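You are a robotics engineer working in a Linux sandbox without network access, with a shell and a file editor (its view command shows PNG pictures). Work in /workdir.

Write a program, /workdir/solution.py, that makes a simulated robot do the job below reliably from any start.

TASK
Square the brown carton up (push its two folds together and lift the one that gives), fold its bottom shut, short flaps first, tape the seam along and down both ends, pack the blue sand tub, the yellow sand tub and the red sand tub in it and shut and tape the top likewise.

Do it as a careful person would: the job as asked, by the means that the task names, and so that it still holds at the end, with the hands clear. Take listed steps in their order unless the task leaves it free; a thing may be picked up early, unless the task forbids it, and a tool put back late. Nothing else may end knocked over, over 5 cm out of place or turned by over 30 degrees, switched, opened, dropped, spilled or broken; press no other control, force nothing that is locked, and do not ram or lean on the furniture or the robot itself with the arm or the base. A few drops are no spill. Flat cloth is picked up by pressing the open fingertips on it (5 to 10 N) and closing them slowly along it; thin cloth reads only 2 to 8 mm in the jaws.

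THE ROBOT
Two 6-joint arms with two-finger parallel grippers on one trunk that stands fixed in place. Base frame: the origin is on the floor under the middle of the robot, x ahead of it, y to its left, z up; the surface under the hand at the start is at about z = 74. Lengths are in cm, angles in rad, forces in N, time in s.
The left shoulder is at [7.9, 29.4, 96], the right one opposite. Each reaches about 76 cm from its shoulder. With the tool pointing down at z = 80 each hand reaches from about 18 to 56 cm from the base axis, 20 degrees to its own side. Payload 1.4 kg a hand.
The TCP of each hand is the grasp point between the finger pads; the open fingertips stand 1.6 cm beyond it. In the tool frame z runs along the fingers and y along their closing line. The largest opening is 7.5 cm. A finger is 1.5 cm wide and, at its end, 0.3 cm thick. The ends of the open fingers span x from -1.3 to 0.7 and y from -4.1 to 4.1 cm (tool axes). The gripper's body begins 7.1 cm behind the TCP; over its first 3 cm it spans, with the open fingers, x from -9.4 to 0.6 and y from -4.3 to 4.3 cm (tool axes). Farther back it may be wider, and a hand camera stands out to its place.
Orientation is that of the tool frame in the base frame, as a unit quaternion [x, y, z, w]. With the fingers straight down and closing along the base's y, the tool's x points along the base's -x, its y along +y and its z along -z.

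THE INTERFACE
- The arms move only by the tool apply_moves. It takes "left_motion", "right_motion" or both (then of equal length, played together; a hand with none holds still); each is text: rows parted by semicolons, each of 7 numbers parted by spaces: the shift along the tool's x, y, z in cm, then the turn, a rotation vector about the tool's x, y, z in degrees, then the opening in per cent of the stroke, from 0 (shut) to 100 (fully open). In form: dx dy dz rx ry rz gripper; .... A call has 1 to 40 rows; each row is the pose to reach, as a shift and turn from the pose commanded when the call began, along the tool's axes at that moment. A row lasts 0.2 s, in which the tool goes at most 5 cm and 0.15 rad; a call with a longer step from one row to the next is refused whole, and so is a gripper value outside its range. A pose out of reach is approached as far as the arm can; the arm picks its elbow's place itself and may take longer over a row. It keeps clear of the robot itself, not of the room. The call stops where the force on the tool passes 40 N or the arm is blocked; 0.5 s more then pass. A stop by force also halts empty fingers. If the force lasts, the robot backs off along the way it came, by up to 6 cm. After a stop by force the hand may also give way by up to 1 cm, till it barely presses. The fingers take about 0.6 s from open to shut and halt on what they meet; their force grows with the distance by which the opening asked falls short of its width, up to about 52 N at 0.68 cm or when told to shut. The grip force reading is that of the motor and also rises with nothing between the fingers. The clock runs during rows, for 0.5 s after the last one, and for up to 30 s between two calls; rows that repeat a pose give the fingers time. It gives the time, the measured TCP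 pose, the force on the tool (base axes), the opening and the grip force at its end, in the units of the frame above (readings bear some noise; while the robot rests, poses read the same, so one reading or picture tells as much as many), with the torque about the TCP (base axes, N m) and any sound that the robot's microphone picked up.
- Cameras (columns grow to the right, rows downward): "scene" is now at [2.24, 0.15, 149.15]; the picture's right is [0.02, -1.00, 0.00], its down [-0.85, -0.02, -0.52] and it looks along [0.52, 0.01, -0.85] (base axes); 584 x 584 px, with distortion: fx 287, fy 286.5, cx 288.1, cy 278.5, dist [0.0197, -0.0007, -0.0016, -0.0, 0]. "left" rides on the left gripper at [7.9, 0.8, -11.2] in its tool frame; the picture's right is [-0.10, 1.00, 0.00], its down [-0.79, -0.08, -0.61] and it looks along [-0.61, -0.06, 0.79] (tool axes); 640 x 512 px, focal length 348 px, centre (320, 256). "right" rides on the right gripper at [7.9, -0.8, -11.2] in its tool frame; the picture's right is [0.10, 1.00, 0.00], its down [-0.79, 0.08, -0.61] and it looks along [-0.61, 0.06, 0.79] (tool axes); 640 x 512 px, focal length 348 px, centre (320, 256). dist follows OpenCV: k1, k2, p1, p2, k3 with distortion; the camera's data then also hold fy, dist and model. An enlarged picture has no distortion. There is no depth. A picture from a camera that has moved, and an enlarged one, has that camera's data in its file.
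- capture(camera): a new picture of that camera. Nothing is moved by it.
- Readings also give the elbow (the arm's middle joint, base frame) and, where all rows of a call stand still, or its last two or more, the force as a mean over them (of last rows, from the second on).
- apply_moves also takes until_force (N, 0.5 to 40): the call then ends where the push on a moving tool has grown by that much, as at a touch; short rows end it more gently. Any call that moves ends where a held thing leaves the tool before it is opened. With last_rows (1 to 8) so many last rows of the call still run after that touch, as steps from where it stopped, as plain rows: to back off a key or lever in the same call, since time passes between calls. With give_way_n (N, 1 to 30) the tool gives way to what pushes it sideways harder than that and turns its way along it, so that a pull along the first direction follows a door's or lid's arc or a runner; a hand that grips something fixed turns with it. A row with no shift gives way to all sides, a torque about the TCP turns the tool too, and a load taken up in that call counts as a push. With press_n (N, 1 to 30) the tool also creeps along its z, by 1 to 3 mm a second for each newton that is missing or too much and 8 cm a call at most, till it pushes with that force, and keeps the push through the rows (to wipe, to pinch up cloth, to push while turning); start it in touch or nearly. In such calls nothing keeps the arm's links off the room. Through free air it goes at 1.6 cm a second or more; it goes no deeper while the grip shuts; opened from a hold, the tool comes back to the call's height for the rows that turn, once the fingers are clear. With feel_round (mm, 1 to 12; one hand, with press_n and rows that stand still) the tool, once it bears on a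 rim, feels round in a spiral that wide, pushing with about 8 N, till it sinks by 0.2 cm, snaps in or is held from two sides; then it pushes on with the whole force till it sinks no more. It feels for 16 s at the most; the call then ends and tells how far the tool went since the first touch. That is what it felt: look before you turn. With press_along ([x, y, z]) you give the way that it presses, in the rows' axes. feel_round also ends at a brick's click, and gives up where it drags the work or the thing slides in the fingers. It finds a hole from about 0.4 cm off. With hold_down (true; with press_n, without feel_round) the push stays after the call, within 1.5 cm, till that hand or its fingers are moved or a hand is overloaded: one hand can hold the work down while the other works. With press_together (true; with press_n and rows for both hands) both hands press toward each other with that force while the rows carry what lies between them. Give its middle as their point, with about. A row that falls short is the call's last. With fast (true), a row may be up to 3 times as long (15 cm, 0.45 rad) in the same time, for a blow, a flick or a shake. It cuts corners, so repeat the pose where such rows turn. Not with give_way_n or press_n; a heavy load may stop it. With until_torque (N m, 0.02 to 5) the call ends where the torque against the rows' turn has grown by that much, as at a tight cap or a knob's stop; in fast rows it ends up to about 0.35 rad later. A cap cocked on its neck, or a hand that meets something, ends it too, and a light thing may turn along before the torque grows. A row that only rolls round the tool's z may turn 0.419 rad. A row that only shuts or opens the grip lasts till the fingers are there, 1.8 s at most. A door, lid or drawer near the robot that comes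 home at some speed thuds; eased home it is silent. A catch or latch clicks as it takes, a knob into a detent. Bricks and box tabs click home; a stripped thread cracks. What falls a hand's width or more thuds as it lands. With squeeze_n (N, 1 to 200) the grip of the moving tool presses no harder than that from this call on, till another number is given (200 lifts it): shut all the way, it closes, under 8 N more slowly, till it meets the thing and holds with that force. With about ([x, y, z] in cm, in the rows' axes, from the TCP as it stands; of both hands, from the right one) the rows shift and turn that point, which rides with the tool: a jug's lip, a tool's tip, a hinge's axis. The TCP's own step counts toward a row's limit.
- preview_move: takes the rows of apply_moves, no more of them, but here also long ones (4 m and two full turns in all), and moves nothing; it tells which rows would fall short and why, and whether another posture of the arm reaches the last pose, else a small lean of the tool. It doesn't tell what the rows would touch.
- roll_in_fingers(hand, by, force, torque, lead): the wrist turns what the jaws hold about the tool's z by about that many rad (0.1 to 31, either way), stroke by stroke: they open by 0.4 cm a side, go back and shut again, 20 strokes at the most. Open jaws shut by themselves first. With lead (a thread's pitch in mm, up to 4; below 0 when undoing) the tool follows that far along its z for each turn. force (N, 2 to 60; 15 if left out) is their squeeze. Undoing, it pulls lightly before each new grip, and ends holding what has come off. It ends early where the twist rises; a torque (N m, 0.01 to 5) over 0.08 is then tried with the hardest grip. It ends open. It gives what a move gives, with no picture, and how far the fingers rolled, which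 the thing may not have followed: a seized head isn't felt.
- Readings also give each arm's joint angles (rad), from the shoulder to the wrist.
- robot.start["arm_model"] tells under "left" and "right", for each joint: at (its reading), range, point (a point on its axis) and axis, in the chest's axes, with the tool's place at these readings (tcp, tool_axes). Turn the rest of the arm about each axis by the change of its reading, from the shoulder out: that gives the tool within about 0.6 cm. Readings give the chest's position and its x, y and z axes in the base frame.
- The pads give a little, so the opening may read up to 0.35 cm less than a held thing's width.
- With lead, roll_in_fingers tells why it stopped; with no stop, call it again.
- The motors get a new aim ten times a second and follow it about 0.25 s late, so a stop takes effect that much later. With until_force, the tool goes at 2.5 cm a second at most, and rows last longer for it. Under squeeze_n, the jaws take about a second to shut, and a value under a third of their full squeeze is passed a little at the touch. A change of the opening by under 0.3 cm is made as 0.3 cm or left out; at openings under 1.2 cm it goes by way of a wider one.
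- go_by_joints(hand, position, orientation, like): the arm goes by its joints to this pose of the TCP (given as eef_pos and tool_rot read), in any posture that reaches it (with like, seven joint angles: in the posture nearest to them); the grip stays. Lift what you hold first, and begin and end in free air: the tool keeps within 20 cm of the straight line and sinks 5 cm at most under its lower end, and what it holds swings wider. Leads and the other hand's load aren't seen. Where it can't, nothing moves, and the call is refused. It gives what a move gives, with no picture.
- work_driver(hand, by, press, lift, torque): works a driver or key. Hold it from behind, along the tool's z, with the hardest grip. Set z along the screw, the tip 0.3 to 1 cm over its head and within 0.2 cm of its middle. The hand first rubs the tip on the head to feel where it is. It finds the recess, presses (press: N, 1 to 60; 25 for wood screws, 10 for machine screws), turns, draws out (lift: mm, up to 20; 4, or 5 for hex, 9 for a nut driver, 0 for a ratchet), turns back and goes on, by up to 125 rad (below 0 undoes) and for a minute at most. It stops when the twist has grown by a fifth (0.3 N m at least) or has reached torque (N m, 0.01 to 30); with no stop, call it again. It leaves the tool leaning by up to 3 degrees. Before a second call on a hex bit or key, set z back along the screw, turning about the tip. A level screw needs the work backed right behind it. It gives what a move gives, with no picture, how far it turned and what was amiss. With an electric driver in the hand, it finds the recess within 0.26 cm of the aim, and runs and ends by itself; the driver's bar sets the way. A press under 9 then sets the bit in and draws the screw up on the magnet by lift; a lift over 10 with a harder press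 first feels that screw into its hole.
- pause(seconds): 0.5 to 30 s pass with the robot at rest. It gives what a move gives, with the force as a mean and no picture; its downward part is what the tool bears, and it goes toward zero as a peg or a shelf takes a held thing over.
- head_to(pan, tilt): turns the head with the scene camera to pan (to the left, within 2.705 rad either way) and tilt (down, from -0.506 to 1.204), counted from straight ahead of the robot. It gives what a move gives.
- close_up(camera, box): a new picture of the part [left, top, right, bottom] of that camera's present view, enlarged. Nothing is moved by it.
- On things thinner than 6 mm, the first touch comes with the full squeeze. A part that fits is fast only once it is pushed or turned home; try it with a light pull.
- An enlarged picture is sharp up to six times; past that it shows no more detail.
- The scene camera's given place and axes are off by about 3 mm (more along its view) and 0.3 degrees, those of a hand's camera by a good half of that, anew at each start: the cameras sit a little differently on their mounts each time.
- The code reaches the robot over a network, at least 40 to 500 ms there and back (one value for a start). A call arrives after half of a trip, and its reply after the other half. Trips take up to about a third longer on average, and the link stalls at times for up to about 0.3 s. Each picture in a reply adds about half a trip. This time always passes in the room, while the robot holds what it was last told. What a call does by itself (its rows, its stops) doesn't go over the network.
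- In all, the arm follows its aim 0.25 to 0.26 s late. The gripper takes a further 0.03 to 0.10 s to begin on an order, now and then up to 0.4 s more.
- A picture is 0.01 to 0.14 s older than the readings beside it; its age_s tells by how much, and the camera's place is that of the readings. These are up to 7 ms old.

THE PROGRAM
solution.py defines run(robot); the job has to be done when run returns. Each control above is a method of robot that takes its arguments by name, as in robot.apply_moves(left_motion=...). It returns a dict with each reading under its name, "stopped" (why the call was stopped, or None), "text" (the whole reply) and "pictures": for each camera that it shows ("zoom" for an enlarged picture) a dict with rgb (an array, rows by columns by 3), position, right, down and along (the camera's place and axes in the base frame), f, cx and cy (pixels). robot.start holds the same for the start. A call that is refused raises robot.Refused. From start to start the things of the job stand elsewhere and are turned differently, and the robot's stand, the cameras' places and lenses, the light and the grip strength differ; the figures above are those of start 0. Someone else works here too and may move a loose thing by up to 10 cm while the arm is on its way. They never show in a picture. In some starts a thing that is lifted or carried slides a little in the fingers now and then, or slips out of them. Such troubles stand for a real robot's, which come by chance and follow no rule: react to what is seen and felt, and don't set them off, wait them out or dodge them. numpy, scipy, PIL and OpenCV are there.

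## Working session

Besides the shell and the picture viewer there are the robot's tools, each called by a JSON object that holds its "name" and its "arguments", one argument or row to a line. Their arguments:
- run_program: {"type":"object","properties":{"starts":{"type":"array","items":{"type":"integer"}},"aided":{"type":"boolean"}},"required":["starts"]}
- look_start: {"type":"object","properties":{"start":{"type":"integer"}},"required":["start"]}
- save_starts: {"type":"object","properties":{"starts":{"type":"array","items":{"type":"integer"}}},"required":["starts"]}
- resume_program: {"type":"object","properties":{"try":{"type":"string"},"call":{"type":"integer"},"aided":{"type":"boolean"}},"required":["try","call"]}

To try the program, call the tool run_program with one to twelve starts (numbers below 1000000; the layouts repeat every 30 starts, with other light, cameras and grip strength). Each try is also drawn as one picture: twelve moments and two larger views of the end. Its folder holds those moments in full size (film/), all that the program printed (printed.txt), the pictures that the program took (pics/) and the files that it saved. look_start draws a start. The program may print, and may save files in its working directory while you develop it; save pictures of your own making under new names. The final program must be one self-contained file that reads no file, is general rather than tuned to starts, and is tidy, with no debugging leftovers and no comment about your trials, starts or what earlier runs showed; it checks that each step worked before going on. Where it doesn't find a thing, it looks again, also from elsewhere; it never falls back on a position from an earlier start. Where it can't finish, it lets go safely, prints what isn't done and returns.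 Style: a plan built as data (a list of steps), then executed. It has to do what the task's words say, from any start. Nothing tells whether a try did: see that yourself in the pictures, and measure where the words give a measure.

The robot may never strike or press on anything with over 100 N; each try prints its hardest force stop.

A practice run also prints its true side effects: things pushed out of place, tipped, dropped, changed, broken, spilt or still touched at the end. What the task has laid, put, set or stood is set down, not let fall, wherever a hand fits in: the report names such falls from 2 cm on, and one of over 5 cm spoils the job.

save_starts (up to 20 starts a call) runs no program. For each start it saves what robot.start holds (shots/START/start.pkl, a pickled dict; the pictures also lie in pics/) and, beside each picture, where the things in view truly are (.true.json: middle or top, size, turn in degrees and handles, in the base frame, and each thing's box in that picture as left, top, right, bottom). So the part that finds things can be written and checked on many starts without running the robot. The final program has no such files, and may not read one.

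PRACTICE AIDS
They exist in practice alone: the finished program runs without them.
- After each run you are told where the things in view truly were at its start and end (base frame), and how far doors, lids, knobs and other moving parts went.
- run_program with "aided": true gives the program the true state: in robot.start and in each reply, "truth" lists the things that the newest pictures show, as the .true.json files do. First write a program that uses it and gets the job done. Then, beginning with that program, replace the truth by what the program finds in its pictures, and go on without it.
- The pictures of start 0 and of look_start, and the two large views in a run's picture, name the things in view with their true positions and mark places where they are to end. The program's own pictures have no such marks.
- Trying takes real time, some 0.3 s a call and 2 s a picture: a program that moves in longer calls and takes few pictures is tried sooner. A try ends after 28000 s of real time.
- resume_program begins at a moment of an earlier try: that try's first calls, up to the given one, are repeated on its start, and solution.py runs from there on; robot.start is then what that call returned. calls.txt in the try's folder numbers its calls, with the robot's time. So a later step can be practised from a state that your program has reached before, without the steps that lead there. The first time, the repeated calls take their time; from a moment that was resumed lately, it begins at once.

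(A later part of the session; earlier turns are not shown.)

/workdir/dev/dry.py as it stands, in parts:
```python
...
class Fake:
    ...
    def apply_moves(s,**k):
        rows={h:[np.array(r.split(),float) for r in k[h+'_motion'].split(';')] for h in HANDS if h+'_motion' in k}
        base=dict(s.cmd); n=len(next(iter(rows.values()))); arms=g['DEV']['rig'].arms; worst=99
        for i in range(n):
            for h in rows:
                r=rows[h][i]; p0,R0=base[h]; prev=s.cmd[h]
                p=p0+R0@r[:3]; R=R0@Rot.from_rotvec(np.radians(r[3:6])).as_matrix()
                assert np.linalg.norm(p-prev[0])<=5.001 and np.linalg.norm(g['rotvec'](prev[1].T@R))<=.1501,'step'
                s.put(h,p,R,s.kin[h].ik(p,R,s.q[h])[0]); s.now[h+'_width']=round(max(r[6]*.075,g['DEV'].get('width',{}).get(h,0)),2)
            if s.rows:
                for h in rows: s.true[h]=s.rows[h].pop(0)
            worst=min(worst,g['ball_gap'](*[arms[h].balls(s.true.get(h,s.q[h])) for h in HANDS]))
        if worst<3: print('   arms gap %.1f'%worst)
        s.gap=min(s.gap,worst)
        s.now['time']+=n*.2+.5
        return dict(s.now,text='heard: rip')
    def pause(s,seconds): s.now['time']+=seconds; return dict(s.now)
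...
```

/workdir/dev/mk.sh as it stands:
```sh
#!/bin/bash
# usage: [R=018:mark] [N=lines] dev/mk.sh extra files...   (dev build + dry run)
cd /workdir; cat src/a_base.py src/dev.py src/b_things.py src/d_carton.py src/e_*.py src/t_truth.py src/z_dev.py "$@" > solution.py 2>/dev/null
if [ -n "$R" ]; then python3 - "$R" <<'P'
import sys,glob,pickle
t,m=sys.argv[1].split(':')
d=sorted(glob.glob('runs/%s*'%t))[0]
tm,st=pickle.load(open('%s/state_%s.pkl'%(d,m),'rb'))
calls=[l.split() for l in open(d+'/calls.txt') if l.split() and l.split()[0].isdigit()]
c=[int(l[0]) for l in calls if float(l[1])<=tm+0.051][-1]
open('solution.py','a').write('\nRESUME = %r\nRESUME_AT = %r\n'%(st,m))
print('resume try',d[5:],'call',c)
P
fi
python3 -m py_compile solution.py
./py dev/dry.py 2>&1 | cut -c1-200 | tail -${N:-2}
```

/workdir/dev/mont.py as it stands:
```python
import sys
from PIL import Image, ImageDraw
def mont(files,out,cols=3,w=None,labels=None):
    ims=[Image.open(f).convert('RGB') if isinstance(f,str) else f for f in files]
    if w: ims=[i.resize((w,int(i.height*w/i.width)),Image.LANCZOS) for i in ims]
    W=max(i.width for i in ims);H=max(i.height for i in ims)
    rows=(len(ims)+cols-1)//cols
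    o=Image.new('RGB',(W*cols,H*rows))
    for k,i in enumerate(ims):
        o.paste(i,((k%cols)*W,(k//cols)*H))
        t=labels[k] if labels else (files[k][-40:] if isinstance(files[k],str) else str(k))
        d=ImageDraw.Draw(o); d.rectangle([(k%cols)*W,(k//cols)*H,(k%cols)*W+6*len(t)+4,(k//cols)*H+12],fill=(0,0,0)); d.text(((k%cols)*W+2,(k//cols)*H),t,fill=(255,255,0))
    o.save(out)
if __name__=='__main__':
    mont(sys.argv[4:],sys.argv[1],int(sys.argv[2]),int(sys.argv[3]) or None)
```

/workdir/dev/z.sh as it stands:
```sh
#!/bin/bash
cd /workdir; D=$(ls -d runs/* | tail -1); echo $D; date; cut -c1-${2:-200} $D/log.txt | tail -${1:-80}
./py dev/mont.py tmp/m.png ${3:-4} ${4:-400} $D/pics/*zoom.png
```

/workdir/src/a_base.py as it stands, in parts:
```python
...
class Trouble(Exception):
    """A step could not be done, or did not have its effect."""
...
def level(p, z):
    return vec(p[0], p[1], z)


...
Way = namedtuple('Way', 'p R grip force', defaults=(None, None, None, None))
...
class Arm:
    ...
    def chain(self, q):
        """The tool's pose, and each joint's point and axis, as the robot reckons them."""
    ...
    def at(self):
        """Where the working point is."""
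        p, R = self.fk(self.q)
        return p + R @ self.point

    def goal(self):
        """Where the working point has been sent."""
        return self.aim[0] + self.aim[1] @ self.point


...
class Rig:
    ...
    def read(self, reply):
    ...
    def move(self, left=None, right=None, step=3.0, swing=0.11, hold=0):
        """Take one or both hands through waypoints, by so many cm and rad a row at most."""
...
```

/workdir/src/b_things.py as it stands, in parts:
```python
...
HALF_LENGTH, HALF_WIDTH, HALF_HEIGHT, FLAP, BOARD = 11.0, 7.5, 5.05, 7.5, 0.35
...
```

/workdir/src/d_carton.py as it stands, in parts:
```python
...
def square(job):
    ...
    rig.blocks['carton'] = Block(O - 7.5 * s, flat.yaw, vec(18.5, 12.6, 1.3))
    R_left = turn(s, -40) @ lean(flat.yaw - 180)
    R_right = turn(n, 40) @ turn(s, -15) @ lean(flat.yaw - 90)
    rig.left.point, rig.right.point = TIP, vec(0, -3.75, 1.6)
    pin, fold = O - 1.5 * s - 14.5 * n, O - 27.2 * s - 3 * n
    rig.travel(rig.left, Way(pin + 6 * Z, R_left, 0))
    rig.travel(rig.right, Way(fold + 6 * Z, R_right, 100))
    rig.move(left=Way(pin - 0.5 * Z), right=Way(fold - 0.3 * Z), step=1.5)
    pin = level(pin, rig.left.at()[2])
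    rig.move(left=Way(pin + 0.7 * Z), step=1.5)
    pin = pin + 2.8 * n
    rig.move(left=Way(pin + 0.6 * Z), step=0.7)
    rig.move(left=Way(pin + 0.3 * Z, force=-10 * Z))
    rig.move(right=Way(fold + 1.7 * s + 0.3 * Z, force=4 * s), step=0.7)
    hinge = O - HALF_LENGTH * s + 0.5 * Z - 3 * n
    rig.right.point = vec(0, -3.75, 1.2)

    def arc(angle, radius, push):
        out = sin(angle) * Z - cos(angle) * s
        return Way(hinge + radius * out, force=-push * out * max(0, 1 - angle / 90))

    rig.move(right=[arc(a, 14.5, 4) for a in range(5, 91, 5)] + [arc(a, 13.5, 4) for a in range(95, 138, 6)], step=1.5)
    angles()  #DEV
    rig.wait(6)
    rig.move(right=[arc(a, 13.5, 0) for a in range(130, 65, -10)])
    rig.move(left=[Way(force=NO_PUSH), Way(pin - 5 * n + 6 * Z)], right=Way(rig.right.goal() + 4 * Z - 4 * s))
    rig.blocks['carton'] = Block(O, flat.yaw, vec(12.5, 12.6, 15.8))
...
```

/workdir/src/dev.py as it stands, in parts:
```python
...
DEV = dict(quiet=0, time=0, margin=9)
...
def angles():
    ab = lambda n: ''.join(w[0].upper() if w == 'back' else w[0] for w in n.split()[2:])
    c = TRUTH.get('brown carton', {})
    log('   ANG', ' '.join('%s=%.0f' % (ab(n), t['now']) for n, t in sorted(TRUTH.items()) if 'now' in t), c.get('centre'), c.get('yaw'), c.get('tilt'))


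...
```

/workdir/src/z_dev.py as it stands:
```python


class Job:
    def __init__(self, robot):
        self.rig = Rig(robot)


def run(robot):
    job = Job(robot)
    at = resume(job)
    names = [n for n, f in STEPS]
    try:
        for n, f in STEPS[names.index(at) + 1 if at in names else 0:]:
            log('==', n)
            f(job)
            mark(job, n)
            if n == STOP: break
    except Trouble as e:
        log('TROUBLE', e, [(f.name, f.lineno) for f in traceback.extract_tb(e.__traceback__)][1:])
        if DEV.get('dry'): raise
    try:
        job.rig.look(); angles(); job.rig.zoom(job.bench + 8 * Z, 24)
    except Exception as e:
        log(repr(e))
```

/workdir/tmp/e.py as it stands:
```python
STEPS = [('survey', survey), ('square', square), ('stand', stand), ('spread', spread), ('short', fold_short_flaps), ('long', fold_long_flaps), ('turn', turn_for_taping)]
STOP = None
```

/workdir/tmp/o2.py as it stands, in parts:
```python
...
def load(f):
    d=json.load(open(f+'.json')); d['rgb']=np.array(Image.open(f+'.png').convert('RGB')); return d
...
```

View /workdir/start0/pics/000_scene.png

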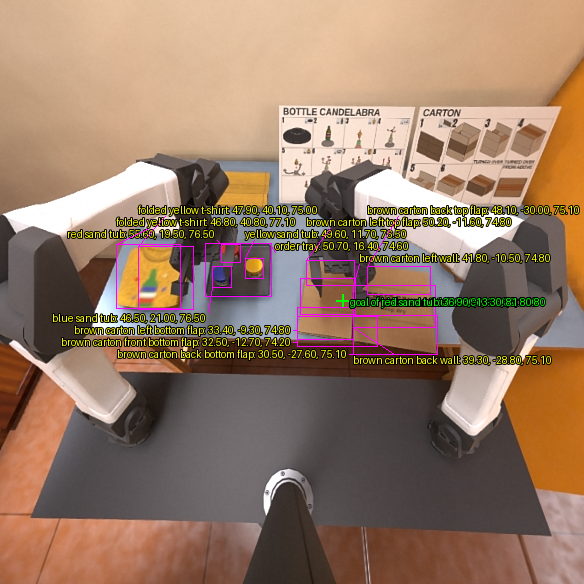

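```bash
cd /workdir && for r in 012 013 014 015 016; do echo == $r; cut -c1-190 runs/${r}_start28/log.txt | head -32; done
```

```text
== 012
t6 l goal [50.8 -3.  85.4] err [ 0.1 -0.2  0.3] [-0. -0.  0.] F [-0.  1.  1.] w 0.0
t6 r goal [ 50.1 -41.   85. ] err [ 0.  -0.2  0.1] [-0. -0.  0.] F [-5.  4. -0.] w 7.5
t8 l goal [50.8 -3.  75.1] err [ 0.3 -0.   0.6] [-0. -0.  0.] F [-0. -1.  2.] w 0.0
t8 r goal [ 50.1 -41.   76.7] err [ 0.1 -0.2  0.8] [-0. -0.  0.] F [-1.  1.  4.] w 7.5
t10 l goal [50.8 -4.5 75.3] err [0.1 0.3 0.5] [ 0. -0.  0.] F [-7.  5.  1.] w 0.0
t10 r goal [ 50.1 -38.   77. ] err [ 0.5 -1.3  0.4] [-2. -1. -1.] F [-4.  2.  2.] w 7.5
   ANG Kbf=0 Ktf=0 Kw=178 fbf=0 ftf=0 lbf=0 ltf=0 lw=2 {'centre': [51.5, -15.8, 74.2], 'yaw': -90.0, 'tilt': 0}
t11 l goal [50.8 -4.5 75.3] err [ 0.1 -0.1  0.5] [-0. -0.  0.] F [5. 1. 2.] w 0.0
t11 r goal [ 50.1 -38.   77. ] err [ 0.4 -0.6  0.4] [-1. -1. -0.] F [-4. -2.  2.] w 7.5
t13 r goal [ 50.3 -38.2  80.4] err [-0.2 -0.3 -0.4] [-1.  1. -0.] F [-5. -3. -1.] w 7.5
   ANG Kbf=0 Ktf=0 Kw=178 fbf=0 ftf=0 lbf=0 ltf=0 lw=2 {'centre': [51.3, -15.2, 74.9], 'yaw': -90.0, 'tilt': 4}
t14 l goal [50.8 -4.5 75.3] err [ 0.1 -0.2  0.5] [-0. -0.  0.] F [-5. 13.  5.] w 0.0
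t14 r goal [ 50.3 -38.2  80.4] err [-0.  -0.1 -0.2] [-1.  1. -0.] F [-5. -6.  0.] w 7.5
   ANG Kbf=0 Ktf=0 Kw=178 fbf=0 ftf=0 lbf=0 ltf=0 lw=2 {'centre': [51.3, -15.2, 75.0], 'yaw': -90.0, 'tilt': 4}
t16 l goal [50.8 -4.5 75.3] err [ 0.2 -0.3  0.6] [-0. -0.  0.] F [-4. 12.  4.] w 0.0
t16 r goal [ 50.3 -38.2  80.4] err [-0.  -0.  -0.2] [-0.  0. -0.] F [  0. -11.  -1.] w 7.5
   ANG Kbf=0 Ktf=0 Kw=178 fbf=0 ftf=0 lbf=0 ltf=0 lw=2 {'centre': [51.3, -15.2, 75.0], 'yaw': -90.0, 'tilt': 4}
t18 l goal [50.8 -4.5 75.3] err [-0.   0.3  0.7] [ 1. -0.  0.] F [-3.  2. -1.] w 0.0
t18 r goal [ 50.3 -38.2  80.4] err [ 0.4 -0.8 -0.2] [-3. -1. -1.] F [ 1. -1. -0.] w 7.5
   !! stopped in row 4 (left hand): the arm was blocked (hand on something outside); the commanded pose is now the measured one ['stops so far: 1', 'stopped in row 4 (left hand): the arm was
   ANG Kbf=0 Ktf=0 Kw=178 fbf=-0 ftf=-0 lbf=0 ltf=0 lw=2 {'centre': [51.4, -15.3, 74.2], 'yaw': -90.0, 'tilt': 0}
t21 l goal [50.8 -4.3 76. ] err [ -1.6 -10.5   4.5] [-20.  -3.  -9.] F [ 2. -2. -1.] w 0.0
t21 r goal [ 50.8 -39.1  80.2] err [-3.2  9.5  2.2] [21.  9.  4.] F [ 2. -1. -0.] w 7.5
   !! None ['stops so far: 1']
   ANG Kbf=0 Ktf=0 Kw=178 fbf=0 ftf=0 lbf=0 ltf=0 lw=2 {'centre': [51.4, -17.0, 74.2], 'yaw': -90.0, 'tilt': 0}
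t23 l goal [50.8 -4.3 76. ] err [ -2.1 -12.3   5.7] [-23.  -4. -11.] F [ 1. -0.  0.] w 0.0
t23 r goal [ 50.8 -39.1  80.2] err [-3.5 10.9  2.8] [23. 10.  5.] F [ 1. -0.  0.] w 7.5
   !! None ['stops so far: 1']
   ANG Kbf=0 Ktf=0 Kw=178 fbf=0 ftf=0 lbf=0 ltf=0 lw=2 {'centre': [51.4, -17.0, 74.2], 'yaw': -90.0, 'tilt': 0}
t24 l goal [50.8 -4.3 76. ] err [ -2.7 -14.    7. ] [-27.  -4. -13.] F [ 0. -1. -1.] w 0.0
t24 r goal [ 50.8 -39.1  80.2] err [-4.2 12.1  3.3] [26. 12.  5.] F [-1.  0. -0.] w 7.5
   !! None ['stops so far: 1']
== 013
t6 l goal [50.9 -3.4 85.4] err [-0.  -0.1  0.2] [-0. -0.  0.] F [-8.  7. -0.] w 0.0
t6 r goal [ 50.  -41.3  85.1] err [ 0.  -0.2  0.2] [-0. -0. -0.] F [-8.  6.  0.] w 7.5
t8 l goal [50.9 -3.4 75.1] err [ 0.2 -0.   0.6] [-0. -0.  0.] F [-8.  5.  4.] w 0.0
t8 r goal [ 50.  -41.3  76.8] err [ 0.1 -0.1  0.8] [-0. -0. -0.] F [-3.  2.  4.] w 7.5
t10 l goal [50.9 -4.4 75.3] err [0.1 0.1 0.5] [ 0. -0.  0.] F [-3.  3.  2.] w 0.0
t10 r goal [ 50.  -38.3  77.1] err [ 0.5 -1.2  0.5] [-2. -1. -1.] F [ 2. -3.  2.] w 7.5
   ANG Kbf=0 Ktf=0 Kw=178 fbf=0 ftf=0 lbf=0 ltf=0 lw=2 {'centre': [51.4, -15.7, 74.2], 'yaw': -90.0, 'tilt': 0}
t11 l goal [50.9 -4.4 75.3] err [ 0.  -0.3  0.4] [-0. -0. -0.] F [-8.  9.  5.] w 0.0
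t11 r goal [ 50.  -38.3  77.1] err [ 0.4 -0.8  0.5] [-1. -1. -1.] F [-0. -6.  2.] w 7.5
t13 r goal [ 50.2 -38.5  80.6] err [-0.  -0.5 -0.4] [-1.  0. -0.] F [-0. -5. -1.] w 7.5
   ANG Kbf=0 Ktf=0 Kw=178 fbf=0 ftf=0 lbf=0 ltf=0 lw=2 {'centre': [51.3, -15.5, 74.9], 'yaw': -90.0, 'tilt': 4}
t14 l goal [50.9 -4.4 75.3] err [ 0.1 -0.5  0.5] [-1. -0. -0.] F [-1. 10.  6.] w 0.0
t14 r goal [ 50.2 -38.5  80.6] err [ 0.  -0.3 -0.3] [-1.  0. -0.] F [  2. -10.  -0.] w 7.5
time: 16.9
left_eef_pos: [50.93, -6.35, 77.55]
left_tool_rot: [0.034, 0.95, -0.175, 0.258]
left_ft_force: [-2.6, 14.2, 7.0]
left_mean force: [-7.61, 17.57, 6.71]
left_wrist_torque: [0.15, 0.1, 0.09]
left_width: 0.0
left_grip_force: 43.8
left_joint angles: [0.641, 0.986, 0.0, 1.295, 0.227, 1.578, 0.569]
left_elbow: [25.22, 15.62, 110.58]
right_eef_pos: [51.3, -38.71, 80.41]
right_tool_rot: [-0.043, 0.932, 0.265, 0.242]
right_ft_force: [0.9, -12.8, 0.4]
right_mean force: [4.79, -15.77, -1.74]
right_wrist_torque: [-0.17, -0.01, -0.13]
right_width: 7.5
right_grip_force: 0.0
right_joint angles: [-0.394, 0.826, 0.0, 1.477, 0.579, 0.876, -0.393]
right_elbow: [25.8, -38.19, 113.9]
== 014
t6 l goal [ 36.  -17.2  85.2] err [ 0.1 -0.1  0.1] [-0. -0.  0.] F [-2.  9.  1.] w 0.0
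t6 r goal [ 50.1 -41.   85. ] err [-0.  -0.   0.1] [-0. -0. -0.] F [-8.  5.  0.] w 7.5
t8 l goal [ 36.  -17.2  74.7] err [0.1 0.1 1. ] [-0. -0.  0.] F [-1.  1.  2.] w 0.0
t8 r goal [ 50.1 -41.   76.7] err [ 0.1 -0.1  0.8] [-0. -0.  0.] F [-3.  2.  4.] w 7.5
table 0.537092871518837
t10 l goal [ 36.  -17.2  76.5] err [-0.   0.2 -0.3] [0. 0. 0.] F [-0. -0. -2.] w 0.0
t12 l goal [ 38.8 -17.2  76.4] err [-0.2 -0.4  0.2] [-0. -0. -0.] F [-3.  8.  2.] w 0.0
   ANG Kbf=0 Ktf=0 Kw=178 fbf=0 ftf=0 lbf=0 ltf=0 lw=2 {'centre': [52.1, -16.0, 74.2], 'yaw': -91.0, 'tilt': 0}
t13 l goal [ 38.8 -17.2  76.1] err [-0.5 -0.4 -0.1] [-1.  1. -0.] F [  2. -10.   5.] w 0.0
   ANG Kbf=0 Ktf=0 Kw=178 fbf=-0 ftf=0 lbf=0 ltf=0 lw=2 {'centre': [52.1, -16.0, 74.2], 'yaw': -91.0, 'tilt': 0}
t16 r goal [ 50.1 -38.   77. ] err [ 0.6 -1.4  0.4] [-2. -1. -1.] F [ 1. -2.  5.] w 7.5
   ANG Kbf=0 Ktf=0 Kw=178 fbf=-0 ftf=0 lbf=0 ltf=0 lw=2 {'centre': [52.1, -15.9, 74.2], 'yaw': -91.0, 'tilt': 0}
t17 r goal [ 50.3 -37.8  79.1] err [ 0.4 -1.5 -0.5] [-3. -1. -1.] F [-0. -3. -1.] w 7.5
   ANG Kbf=0 Ktf=0 Kw=174 fbf=-0 ftf=0 lbf=0 ltf=0 lw=6 {'centre': [52.1, -15.8, 74.2], 'yaw': -91.0, 'tilt': 0}
t19 r goal [ 50.3 -37.2  81.4] err [-0.2 -0.4 -0.5] [-1.  0. -0.] F [ 0.  0. -3.] w 7.5
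   ANG Kbf=0 Ktf=0 Kw=178 fbf=-0 ftf=0 lbf=0 ltf=0 lw=2 {'centre': [52.1, -15.6, 74.2], 'yaw': -90.0, 'tilt': 0}
   ANG Kbf=0 Ktf=0 Kw=178 fbf=-0 ftf=0 lbf=0 ltf=0 lw=2 {'centre': [52.1, -15.6, 74.2], 'yaw': -90.0, 'tilt': 0}
t22 r goal [ 50.3 -34.   86.4] err [ 0.  -0.1 -0.3] [ 0. -0.  0.] F [ 1. -1. -1.] w 7.5
   ANG Kbf=0 Ktf=0 Kw=178 fbf=-0 ftf=0 lbf=0 ltf=0 lw=2 {'centre': [52.1, -15.6, 74.2], 'yaw': -90.0, 'tilt': 0}
t24 r goal [ 50.3 -28.9  89.7] err [ 0.   0.  -0.1] [0. 0. 0.] F [ 1. -1. -2.] w 7.5
   ANG Kbf=0 Ktf=0 Kw=178 fbf=-0 ftf=0 lbf=0 ltf=0 lw=2 {'centre': [52.1, -15.6, 74.2], 'yaw': -90.0, 'tilt': 0}
t27 r goal [ 50.3 -24.2  90.5] err [-0.  -0.1 -0.2] [ 0.  0. -0.] F [ 2. -0.  0.] w 7.5
   ANG Kbf=0 Ktf=0 Kw=178 fbf=-0 ftf=0 lbf=0 ltf=0 lw=2 {'centre': [52.1, -15.6, 74.2], 'yaw': -90.0, 'tilt': 0}
   ANG Kbf=0 Ktf=0 Kw=178 fbf=-0 ftf=0 lbf=0 ltf=0 lw=2 {'centre': [52.1, -15.6, 74.2], 'yaw': -90.0, 'tilt': 0}
t30 r goal [ 50.3 -34.2  94. ] err [-0. -0.  0.] [-0. -0. -0.] F [-0. -0.  0.] w 7.5
   ANG Kbf=0 Ktf=0 Kw=178 fbf=-0 ftf=0 lbf=0 ltf=0 lw=2 {'centre': [52.1, -15.6, 74.2], 'yaw': -90.0, 'tilt': 0}
   ANG Kbf=0 Ktf=0 Kw=178 fbf=-0 ftf=0 lbf=0 ltf=0 lw=2 {'centre': [52.1, -15.6, 74.2], 'yaw': -90.0, 'tilt': 0}
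== 015
t6 l goal [ 36.  -17.2  85.2] err [ 0.1 -0.1  0.2] [-0.  0.  0.] F [-2.  7.  1.] w 0.0
t6 r goal [ 48.1 -41.3  85.6] err [ 0.1 -0.1  0.1] [-0.  0.  0.] F [-8.  6.  0.] w 7.5
t8 l goal [ 36.  -17.2  74.7] err [ 0.1 -0.   1. ] [-0. -0.  0.] F [-3.  6.  3.] w 0.0
t8 r goal [ 48.1 -41.3  77.3] err [ 0.1 -0.   0.8] [-0. -0.  0.] F [-2.  2.  4.] w 7.48
table 0.5237332736950009
t10 l goal [ 36.  -17.2  76.4] err [ 0.1  0.2 -0.2] [ 0. -0.  0.] F [-1.  3. -1.] w 0.0
t11 l goal [ 38.8 -17.2  76.3] err [-0.2 -0.3  0.2] [-0.  0. -0.] F [-4. 11.  2.] w 0.0
   ANG Kbf=0.0 Ktf=0.0 Kw=178.0 fbf=0.0 ftf=0.0 lbf=0.0 ltf=0.0 lw=2.0 {'centre': [52.1, -16.0, 74.2], 'yaw': -92.0, 'tilt': 0}
t13 l goal [ 38.8 -17.2  76. ] err [-0.5 -0.3 -0.4] [-1.  1. -0.] F [-1. -2. 10.] w 0.0
   ANG Kbf=0.0 Ktf=0.0 Kw=178.0 fbf=-0.1 ftf=0.0 lbf=0.0 ltf=0.0 lw=2.0 {'centre': [52.1, -16.0, 74.2], 'yaw': -92.0, 'tilt': 0}
t15 r goal [ 48.1 -39.6  77.9] err [0.2 0.  0.3] [ 1. -1. -0.] F [ 5. -8. -1.] w 7.5
   ANG Kbf=0.0 Ktf=0.0 Kw=177.0 fbf=-0.1 ftf=0.0 lbf=0.0 ltf=0.0 lw=3.0 rbf=-0.0 rtf=-0.0 rw=3.0 {'centre': [52.2, -15.8, 74.2], 'yaw': -91.0, 'tilt': 0}
t17 r goal [ 48.2 -39.4  78.9] err [ 0.1 -0.  -0.6] [-0. -0. -0.] F [ 0. -2. -2.] w 7.5
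   ANG Kbf=0.0 Ktf=0.0 Kw=176.2 fbf=-0.1 ftf=0.0 lbf=0.0 ltf=0.0 lw=3.8 rbf=-0.0 rtf=-0.0 rw=3.8 {'centre': [52.2, -15.8, 74.2], 'yaw': -91.0, 'tilt': 0}
t18 r goal [ 48.2 -39.3  80.2] err [ 0.1 -0.1 -0.8] [-0. -0.  0.] F [-0. -3. -2.] w 7.5
   ANG Kbf=0.0 Ktf=0.0 Kw=172.4 fbf=-0.1 ftf=0.0 lbf=0.0 ltf=0.0 lw=7.6 rbf=-0.0 rtf=-0.0 rw=7.6 {'centre': [52.2, -15.8, 74.2], 'yaw': -91.0, 'tilt': 0}
t19 r goal [ 48.2 -39.   81.5] err [ 0.1 -0.2 -1. ] [-1.  0.  0.] F [ 8. -8. -4.] w 7.5
   ANG Kbf=0.0 Ktf=0.0 Kw=168.4 fbf=-0.1 ftf=0.0 lbf=0.0 ltf=0.0 lw=11.6 rbf=-0.0 rtf=-0.0 rw=11.6 {'centre': [52.2, -15.8, 74.2], 'yaw': -91.0, 'tilt': 0}
t20 r goal [ 48.2 -38.6  82.7] err [ 0.  -0.4 -1.1] [-1.  0.  0.] F [ 7. -7. -4.] w 7.5
   ANG Kbf=0.0 Ktf=0.0 Kw=165.0 fbf=-0.1 ftf=0.0 lbf=0.0 ltf=0.0 lw=15.0 rbf=-0.0 rtf=-0.0 rw=15.0 {'centre': [52.2, -15.8, 74.6], 'yaw': -91.0, 'tilt': 2}
   ANG Kbf=0.0 Ktf=0.0 Kw=165.0 fbf=-0.1 ftf=0.0 lbf=0.0 ltf=0.0 lw=15.0 rbf=-0.0 rtf=-0.0 rw=15.0 {'centre': [52.2, -15.8, 74.6], 'yaw': -91.0, 'tilt': 2}
t22 r goal [ 48.2 -37.5  85.1] err [-0.  -0.6 -1.1] [-2. -0.  0.] F [ 2. -4. -2.] w 7.5
   ANG Kbf=0.0 Ktf=0.0 Kw=155.4 fbf=-0.1 ftf=0.0 lbf=0.0 ltf=0.0 lw=24.6 rbf=-0.0 rtf=-0.0 rw=24.6 {'centre': [52.2, -15.8, 74.6], 'yaw': -91.0, 'tilt': 2}
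t24 r goal [ 48.2 -35.2  88.1] err [ 0.2 -0.8 -1. ] [-2. -0.  0.] F [ 6. -6. -1.] w 7.5
   ANG Kbf=0.0 Ktf=0.0 Kw=139.6 fbf=-0.1 ftf=0.0 lbf=0.0 ltf=0.0 lw=40.4 rbf=-0.0 rtf=-0.0 rw=40.4 {'centre': [52.2, -15.8, 74.2], 'yaw': -91.0, 'tilt': 0}
t26 r goal [ 48.2 -32.1  90.5] err [ 0.4 -1.2 -0.9] [-2. -1. -0.] F [ 1. -4. -1.] w 7.5
   ANG Kbf=0.0 Ktf=0.0 Kw=125.2 fbf=-0.0 ftf=0.0 lbf=0.0 ltf=0.0 lw=54.8 rbf=-0.0 rtf=-0.0 rw=54.8 {'centre': [52.2, -15.8, 74.2], 'yaw': -91.0, 'tilt': 0}
t28 r goal [ 48.2 -28.5  91.9] err [ 0.4 -1.  -0.7] [-2. -1. -0.] F [ 4. -3.  1.] w 7.5
   ANG Kbf=0.0 Ktf=0.0 Kw=108.3 fbf=-0.0 ftf=0.0 lbf=0.0 ltf=0.0 lw=71.7 rbf=-0.0 rtf=-0.0 rw=71.7 {'centre': [52.2, -15.8, 74.2], 'yaw': -91.0, 'tilt': 0}
t30 r goal [ 48.2 -24.7  92.5] err [ 0.4 -0.8 -0.3] [-2. -1. -1.] F [ 9. -4.  0.] w 7.5
   ANG Kbf=0.0 Ktf=0.0 Kw=91.2 fbf=0.1 ftf=0.0 lbf=0.0 ltf=0.0 lw=88.8 rbf=-0.0 rtf=-0.0 rw=88.8 {'centre': [52.2, -15.8, 74.2], 'yaw': -91.0, 'tilt': 0}
   ANG Kbf=0.0 Ktf=0.0 Kw=91.1 fbf=0.1 ftf=0.0 lbf=0.0 ltf=0.0 lw=88.9 rbf=-0.0 rtf=-0.0 rw=88.9 {'centre': [52.2, -15.8, 74.2], 'yaw': -91.0, 'tilt': 0}
== 016
t54 r goal [ 48.5 -37.3  85.2] err [-0.5  1.2  0.2] [1. 1. 1.] F [0. 0. 0.] w 7.5
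   ANG Kbf=0.0 Ktf=0.0 Kw=139.1 fbf=-0.1 ftf=0.0 lbf=0.0 ltf=0.0 lw=40.9 rbf=-0.0 rtf=-0.0 rw=40.9 {'centre': [52.2, -15.7, 74.2], 'yaw': -91.0, 'tilt': 0}
t58 r goal [ 48.8 -20.1  90.6] err [-0.3  0.4  0.4] [1. 1. 0.] F [ 1. -3. -0.] w 7.5
   ANG Kbf=0.0 Ktf=0.0 Kw=66.3 fbf=-0.1 ftf=0.1 lbf=0.0 ltf=0.0 lw=113.7 rbf=-0.0 rtf=-0.0 rw=113.7 {'centre': [52.2, -15.7, 74.2], 'yaw': -91.0, 'tilt': 0}
t62 r goal [ 48.5 -35.8  85.7] err [-0.7  1.1  0.1] [2. 1. 1.] F [-2.  0.  2.] w 7.5
   ANG Kbf=0.0 Ktf=0.0 Kw=127.3 fbf=-0.1 ftf=0.1 lbf=0.0 ltf=0.0 lw=52.7 rbf=-0.0 rtf=-0.0 rw=52.7 {'centre': [52.2, -15.7, 74.2], 'yaw': -91.0, 'tilt': 0}
t66 r goal [ 48.8 -17.   89. ] err [-0.5  0.3  0.4] [ 1.  0. -0.] F [ 3. -1.  1.] w 7.5
   ANG Kbf=0.0 Ktf=0.0 Kw=51.9 fbf=-0.1 ftf=0.1 lbf=0.0 ltf=0.0 lw=128.1 rbf=-0.0 rtf=-0.0 rw=128.1 {'centre': [52.2, -15.7, 74.2], 'yaw': -91.0, 'tilt': 0}
t69 r goal [ 48.5 -33.4  88.3] err [-0.5  1.   0.2] [1. 1. 1.] F [-2.  1.  1.] w 7.5
   ANG Kbf=0.0 Ktf=0.0 Kw=112.0 fbf=-0.1 ftf=0.1 lbf=0.0 ltf=0.0 lw=68.0 rbf=-0.0 rtf=-0.0 rw=68.0 {'centre': [52.2, -15.7, 74.2], 'yaw': -91.0, 'tilt': 0}
t73 r goal [ 48.9 -14.4  86.6] err [-0.3 -0.4  1.9] [ 1.  1. -1.] F [ 4. -7.  8.] w 7.5
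   ANG Kbf=0.0 Ktf=0.0 Kw=45.0 fbf=-0.0 ftf=0.1 lbf=0.0 ltf=0.0 lw=135.0 rbf=-0.0 rtf=-0.0 rw=135.0 {'centre': [52.3, -15.6, 74.2], 'yaw': -91.0, 'tilt': 0}
t77 r goal [ 48.6 -30.4  90.2] err [-0.6  1.1  0.1] [1. 1. 1.] F [-6.  4. -0.] w 7.5
   ANG Kbf=0.0 Ktf=0.0 Kw=98.7 fbf=-0.1 ftf=0.1 lbf=0.0 ltf=0.0 lw=81.3 rbf=-0.0 rtf=-0.0 rw=81.3 {'centre': [52.3, -15.6, 74.2], 'yaw': -91.0, 'tilt': 0}
t80 r goal [ 48.9 -13.3  85.1] err [0.4 0.6 3.3] [ 3. -2. -0.] F [-2. -3.  7.] w 7.48
   ANG Kbf=0.0 Ktf=0.0 Kw=45.0 fbf=0.1 ftf=0.1 lbf=0.0 ltf=0.0 lw=135.0 rbf=-0.0 rtf=-0.0 rw=135.0 {'centre': [53.3, -13.0, 74.2], 'yaw': -89.0, 'tilt': 0}
t84 r goal [ 48.6 -28.7  90.9] err [-0.4  0.9  0.4] [1. 1. 1.] F [-4.  2.  1.] w 7.5
   ANG Kbf=0.0 Ktf=0.0 Kw=92.5 fbf=0.2 ftf=0.1 lbf=0.0 ltf=0.3 lw=87.5 rbf=-0.0 rtf=-0.0 rw=87.5 {'centre': [53.1, -12.8, 74.2], 'yaw': -91.0, 'tilt': 0}
```

```bash
cd /workdir && python3 - <<'P'
import re
p='src/d_carton.py'; s=open(p).read()
old=s[s.index("    pin = level(pin, rig.left.at()[2])"):s.index("    hinge = O - HALF_LENGTH * s + 0.5 * Z - 3 * n")]
new='''    pin = level(pin, rig.left.at()[2])
    rig.move(left=Way(pin + 0.7 * Z), step=1.5)
    pin = pin + 2.6 * n
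    rig.move(left=[Way(pin - 1.4 * n + 0.3 * Z), Way(pin + 0.25 * Z), Way(pin + 0.7 * n - 0.9 * Z)], step=0.5)
    pin = rig.left.at()
    rig.move(left=Way(pin, force=n - 10 * Z))
    rig.move(right=Way(fold + 1.7 * s + 0.3 * Z, force=4 * s), step=0.7)
    angles()  #DEV
    if (rig.right.at() - rig.right.goal()) @ s > 1.2:
        raise Trouble('the flat carton slid from under the left finger')
'''
s=s.replace(old,new)
open(p,'w').write(s)
P
R=037:survey N=30 dev/mk.sh tmp/e.py
```

```text
resume try 037_start28 call 3
== square
t8 l (37.0 -17.5 80.0) e(-0.0 0.0 -0.0) w0.0  heard: rip
t13 r (48.5 -43.2 80.0) e(-0.0 0.0 0.0) w7.5  heard: rip
t14 l (37.0 -17.5 73.5) e(-0.0 0.0 -0.0) w0.0 r (48.5 -43.2 73.7) e(-0.0 -0.0 0.0) w7.5  heard: rip
t15 l (37.0 -17.5 74.2) e(-0.0 0.0 -0.0) w0.0  heard: rip
t17 l (40.3 -17.5 72.6) e(0.0 -0.0 -0.0) w0.0  heard: rip
t19 l (40.3 -17.5 72.6) e(-2.2 2.1 -5.7) F(1.0 0.0 -10.0) w0.0  heard: rip
t20 r (48.5 -41.5 74.3) e(-0.6 2.4 0.4) F(0.0 4.0 0.0) w7.5  heard: rip
TROUBLE the flat carton slid from under the left finger [('square', 565)]
DRY FAIL Trouble('the flat carton slid from under the left finger') [('run', 818), ('square', 565)]
```

```bash
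cd /workdir && python3 - <<'P'
p='dev/dry.py'; s=open(p).read()
s=s.replace("""        if worst<3:""","""        for h in rows:
            p,R=s.kin[h].chain(s.true[h])[:2]; s.now[h+'_eef_pos']=p; s.now[h+'_tool_rot']=Rot.from_matrix(R).as_quat(); s.now[h+'_joint angles']=np.insert(s.true[h],2,0)
        if worst<3:""")
s=s.replace("return dict(s.now,text='heard: rip')","return dict(s.now,text='')")
open(p,'w').write(s)
P
R=037:survey N=90 dev/mk.sh tmp/e.py | grep -v '^t[0-9]'
```

```text
resume try 037_start28 call 3
== square
   margin 0.10
== stand
   margin 0.08
== spread
   arms gap 1.2
   arms gap 1.4
   arms gap 2.5
   margin 0.38
== short
   arms gap 1.7
   arms gap 1.7
   margin 0.22
== long
   arms gap 0.0
   arms gap -0.0
   margin 0.30
== turn
   margin 0.18
DRY OK arms gap -0.0 time 308 cpu 2.8
```

{"name": "resume_program", "arguments": {
  "try": "037_start28",
  "call": 3,
  "aided": true
}}

```text
start 28: the program ran to its end; ended at 52 s after 14 calls; force stops 0; side effects: sand carton front bottom is still touched; picture: runs/038_start28/film.png
truly, at the start (base frame, cm): brown carton middle [51.5, -16.0, 74.2], turned -90.0 degrees; blue sand tub middle [49.5, 13.7, 76.5], turned -109.0 degrees; brown carton inside top [47.0, -16.0, 81.8], turned -90.0 degrees; yellow sand tub middle [52.3, 4.3, 76.5], turned -71.0 degrees; red sand tub middle [58.5, 12.0, 76.5], turned -102.0 degrees; brown carton left bottom flap middle [43.0, -12.5, 74.8], turned to 0.0 degrees (shut 90.0, open 0.0); brown carton front bottom flap middle [42.6, -16.0, 74.2], turned to 0.0 degrees (shut 90.0, open 0.0); brown carton back bottom flap middle [42.6, -31.0, 75.1], turned to 0.0 degrees (shut 90.0, open 0.0); brown carton left wall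 middle [51.5, -12.5, 74.8], turned to 2.0 degrees (shut 90.0, open 0.0); brown carton back wall middle [51.5, -31.0, 75.1], turned to 178.0 degrees (shut 90.0, open 0.0); brown carton left top flap middle [60.0, -12.5, 74.8], turned to 0.0 degrees (shut 90.0, open 0.0); brown carton front top flap middle [60.4, -16.0, 74.2], turned to 0.0 degrees (shut 90.0, open 0.0); folded yellow t-shirt middle [51.8, 35.8, 77.1], turned -89.0 degrees; folded yellow t-shirt middle [52.9, 35.1, 75.0], turned -91.0 degrees; brown carton back top flap middle [60.4, -31.0, 75.1], turned to 0.0 degrees (shut 90.0, open 0.0); order tray middle [53.5, 9.0, 74.6], turned -90.0 degrees
truly, at the end (base frame, cm): brown carton middle [52.6, -15.9, 74.2], turned -90.0 degrees; blue sand tub middle [49.5, 13.7, 76.5], turned -109.0 degrees; yellow sand tub middle [52.3, 4.3, 76.5], turned -71.0 degrees; red sand tub middle [58.5, 12.0, 76.5], turned -102.0 degrees; brown carton front bottom flap middle [43.8, -15.9, 74.2], turned to -0.1 degrees (shut 90.0, open 0.0); brown carton right bottom flap middle [44.1, -27.0, 81.9], turned to -0.0 degrees (shut 90.0, open 0.0); brown carton right wall middle [52.6, -27.0, 81.9], turned to 90.5 degrees (shut 90.0, open 0.0); brown carton back wall middle [52.6, -15.8, 89.5], turned to 89.5 degrees (shut 90.0, open 0.0); brown carton back bottom flap middle [43.8, -15.7, 89.5], turned to 0.0 degrees (shut 90.0, open 0.0); brown carton left bottom flap middle [44.2, -4.6, 81.9], turned to 0.1 degrees (shut 90.0, open 0.0); brown carton right top flap middle [61.1, -27.1, 81.9], turned to -0.0 degrees (shut 90.0, open 0.0); brown carton back top flap middle [61.5, -15.8, 89.5], turned to 0.0 degrees (shut 90.0, open 0.0); brown carton left wall middle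 [52.7, -4.7, 81.9], turned to 90.5 degrees (shut 90.0, open 0.0); brown carton front top flap middle [61.5, -16.0, 74.2], turned to 0.0 degrees (shut 90.0, open 0.0); brown carton left top flap middle [61.2, -4.7, 81.9], turned to -0.0 degrees (shut 90.0, open 0.0); order tray middle [53.5, 9.0, 74.6], turned -90.0 degrees
truly, parts that move: brown carton left bottom flap turns from 90 (shut) to 0 (open) degrees: 0 at the start, 0 to 0.1 on the way, 0.1 at the end; brown carton front bottom flap turns from 90 (shut) to 0 (open) degrees: 0 at the start, -0.1 to 0 on the way, -0.1 at the end; brown carton back bottom flap turns from 90 (shut) to 0 (open) degrees: 0 at the start, 0 to 0 on the way, 0 at the end; brown carton left wall turns from 90 (shut) to 0 (open) degrees: 2 at the start, 2 to 135 on the way, 90.5 at the end; brown carton back wall turns from 90 (shut) to 0 (open) degrees: 178 at the start, 45 to 178 on the way, 89.5 at the end; brown carton left top flap turns from 90 (shut) to 0 (open) degrees: 0 at the start, 0 to 0 on the way, -0 at the end; brown carton front top flap turns from 90 (shut) to 0 (open) degrees: 0 at the start, 0 to 0 on the way, 0 at the end; brown carton back top flap turns from 90 (shut) to 0 (open) degrees: 0 at the start, 0 to 0 on the way, 0 at the end
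```

```bash
cd /workdir && dev/z.sh
```

```text
runs/038_start28
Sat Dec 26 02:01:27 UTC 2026
== square
CARTON (51.5 -23.5 74.6) yaw 90 w (1.0 -0.0 -0.0) 2.0
   ANG Bbf=0 Bw=178 [51.5, -16.0, 74.2] -90.0 0
t20 l (37.0 -17.5 80.0) e(0.1 -0.2 0.1) w0.0 
t25 r (48.5 -43.2 80.0) e(-0.0 0.0 -0.0) w7.5 
t27 l (37.0 -17.5 73.5) e(-0.0 -0.3 1.0) w0.0 r (48.5 -43.2 73.7) e(0.2 -0.3 0.9) w7.5 
t28 l (37.0 -17.5 75.2) e(-0.0 0.1 -0.5) w0.0 
t31 l (40.3 -17.5 73.6) e(-0.1 -0.5 1.2) w0.0 
t32 l (40.2 -18.0 74.8) e(-0.2 -0.3 -0.4) F(1.0 0.0 -10.0) w0.0 
t34 r (48.5 -41.5 74.3) e(0.3 0.0 0.2) F(0.0 4.0 0.0) w7.5 
   ANG Bbf=0 Btf=0 Bw=176 fbf=-0 ftf=0 lbf=0 ltf=0 lw=4 [52.6, -16.2, 74.2] -91.0 0
t42 r (48.5 -17.1 83.7) e(0.4 -1.0 0.7) w7.5 
   ANG Bbf=0 Btf=0 Bw=45 fbf=-0 ftf=0 lbf=0 ltf=0 lw=135 [52.6, -15.9, 74.2] -90.0 0
t51 r (48.5 -31.6 87.2) e(-0.1 0.0 0.1) w7.5 
UNREACHABLE left [ 36.9 -18.   78.8] [ 1.25  1.64  0.03  1.22  2.24 -0.41] -0.149
TROUBLE the left hand cannot reach its place [('square', 577), ('move', 294), ('commands', 310)]
   ANG Bbf=0 Btf=0 Bw=90 fbf=-0 ftf=0 lbf=0 ltf=-0 lw=90 rbf=-0 rtf=-0 [52.6, -15.9, 74.2] -90.0 0
```

```bash
cd /workdir && cat > tmp/lay.py <<'P'
import json,glob,numpy as np
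L=[]
for k in range(30):
    T={}
    for f in glob.glob('shots/%d/pics/*.true.json'%k):
        d=json.load(open(f))
        for t in (d if isinstance(d,list) else d.get('things',d)):
            T.setdefault(t['name'],t)
    g=lambda n:(('%5.1f %5.1f'%tuple(T[n]['centre'][:2]))+(' %4.0f'%T[n].get('yaw',0)) if n in T else ' '*16)
    print('%2d'%k,'|'.join(g(n) for n in ('brown carton','order tray','red tape gun','folded yellow t-shirt')),[n for n in T if not any(w in n for w in ('carton','tray','gun','shirt','tub'))])
P
./py tmp/lay.py; ls shots/0 shots/0/pics; head -c 600 shots/0/pics/*scene.true.json
```

```text
 0  41.3 -13.9  -98| 50.7  16.4  -88|                | 46.8  40.8  -89 []
 1  46.4 -19.4  -78| 52.7   9.3  -89|                | 51.8  35.8  -89 []
 2                 | 52.2  10.2 -107|                | 56.8  35.8  -89 []
 3                 | 52.3  10.4  -77|                | 51.8  35.8  -89 []
 4  47.2 -16.1  -82| 55.6   9.1  -93|                | 51.8  35.8  -89 []
 5  42.8  -6.4  -90| 50.6  18.4 -104|                | 46.8  45.8  -89 []
 6  46.3 -19.6  -61| 52.5  10.4  -95|                | 51.8  35.8  -89 []
 7                 | 53.5  10.3  -80|                | 46.8  35.8  -89 ['white dish']
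 8                 |                |                | 56.8  40.8  -89 []
 9  46.4 -23.1  -98| 53.5   3.7  -89|                | 51.8  30.8  -89 []
10  41.4 -14.9  -96| 47.9  16.3  -81|                | 46.8  40.8  -89 []
11                 | 52.7   4.6  -77|                | 51.8  30.8  -89 []
12  44.4 -15.5 -103| 47.7  15.7  -85|                | 46.8  40.8  -89 []
13                 | 53.0  10.0  -76|                | 51.8  35.8  -89 ['white dish']
14                 | 53.5  -1.0  -90| 56.0 -64.0    5| 51.8  25.8  -89 []
15  47.5 -21.6  -70| 52.8   4.6  -92|                | 51.8  30.8  -89 []
16                 | 52.9   8.6 -107|                | 51.8  35.8  -89 ['white dish']
17                 | 55.2   4.0  -69|                | 56.8  30.8  -89 []
18                 | 51.7  10.6  -80|                | 51.8  35.8  -89 []
19  51.3 -14.9  -86| 57.3  13.2 -101|                | 56.8  40.8  -89 []
20  52.1 -20.2  -73| 53.8   8.7  -91|                | 56.8  35.8  -89 []
21  47.1 -15.4  -92| 50.5  10.2  -97|                | 51.8  35.8  -89 []
22  47.8 -11.4  -76| 50.7  13.3  -92|                | 51.8  40.8  -89 []
23  41.4 -25.7  -85| 52.8  -0.2  -94|                | 46.8  25.8  -89 []
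24  48.6 -16.9  -94| 53.6   8.7  -84|                | 51.8  35.8  -89 []
25  46.5  -6.0  -90| 48.5  19.0  -90|                | 46.8  45.8  -89 []
26                 | 53.6   8.7 -103|                | 51.8  35.8  -89 []
27  51.5  -7.3  -89| 52.8  19.9 -111|                | 51.8  45.8  -89 []
28  51.5 -16.0  -90| 53.5   9.0  -90|                | 51.8  35.8  -89 []
29  51.5 -16.0  -90| 53.5   9.0  -90|                | 51.8  35.8  -89 []
shots/0:
pics
start.pkl

shots/0/pics:
000_left.json
000_left.png
000_left.true.json
000_right.json
000_right.png
000_right.true.json
000_scene.json
000_scene.png
000_scene.true.json
{"time_s": 0.0, "things": [{"name": "brown carton", "centre": [41.3, -13.9, 74.2], "size": [22.0, 10.1, 0.4], "yaw": -98.0, "tilt": 0, "foot_top_z": [74.0, 74.3]}, {"name": "blue sand tub", "centre": [46.5, 21.0, 76.5], "size": [5.2, 5.2, 4.2], "yaw": -107.0, "tilt": 0, "foot_top_z": [74.4, 78.6], "box": [212, 266, 231, 287]}, {"name": "brown carton inside", "top": [36.9, -13.3, 81.8], "size": [20.8, 13.8], "yaw": -98.0}, {"name": "yellow sand tub", "centre": [49.6, 11.7, 76.5], "size": [5.2, 5.2, 4.2], "yaw": -69.0, "tilt": 0, "foot_top_z": [74.4, 78.6], "box": [245, 258, 263, 278]}, {"name":
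```

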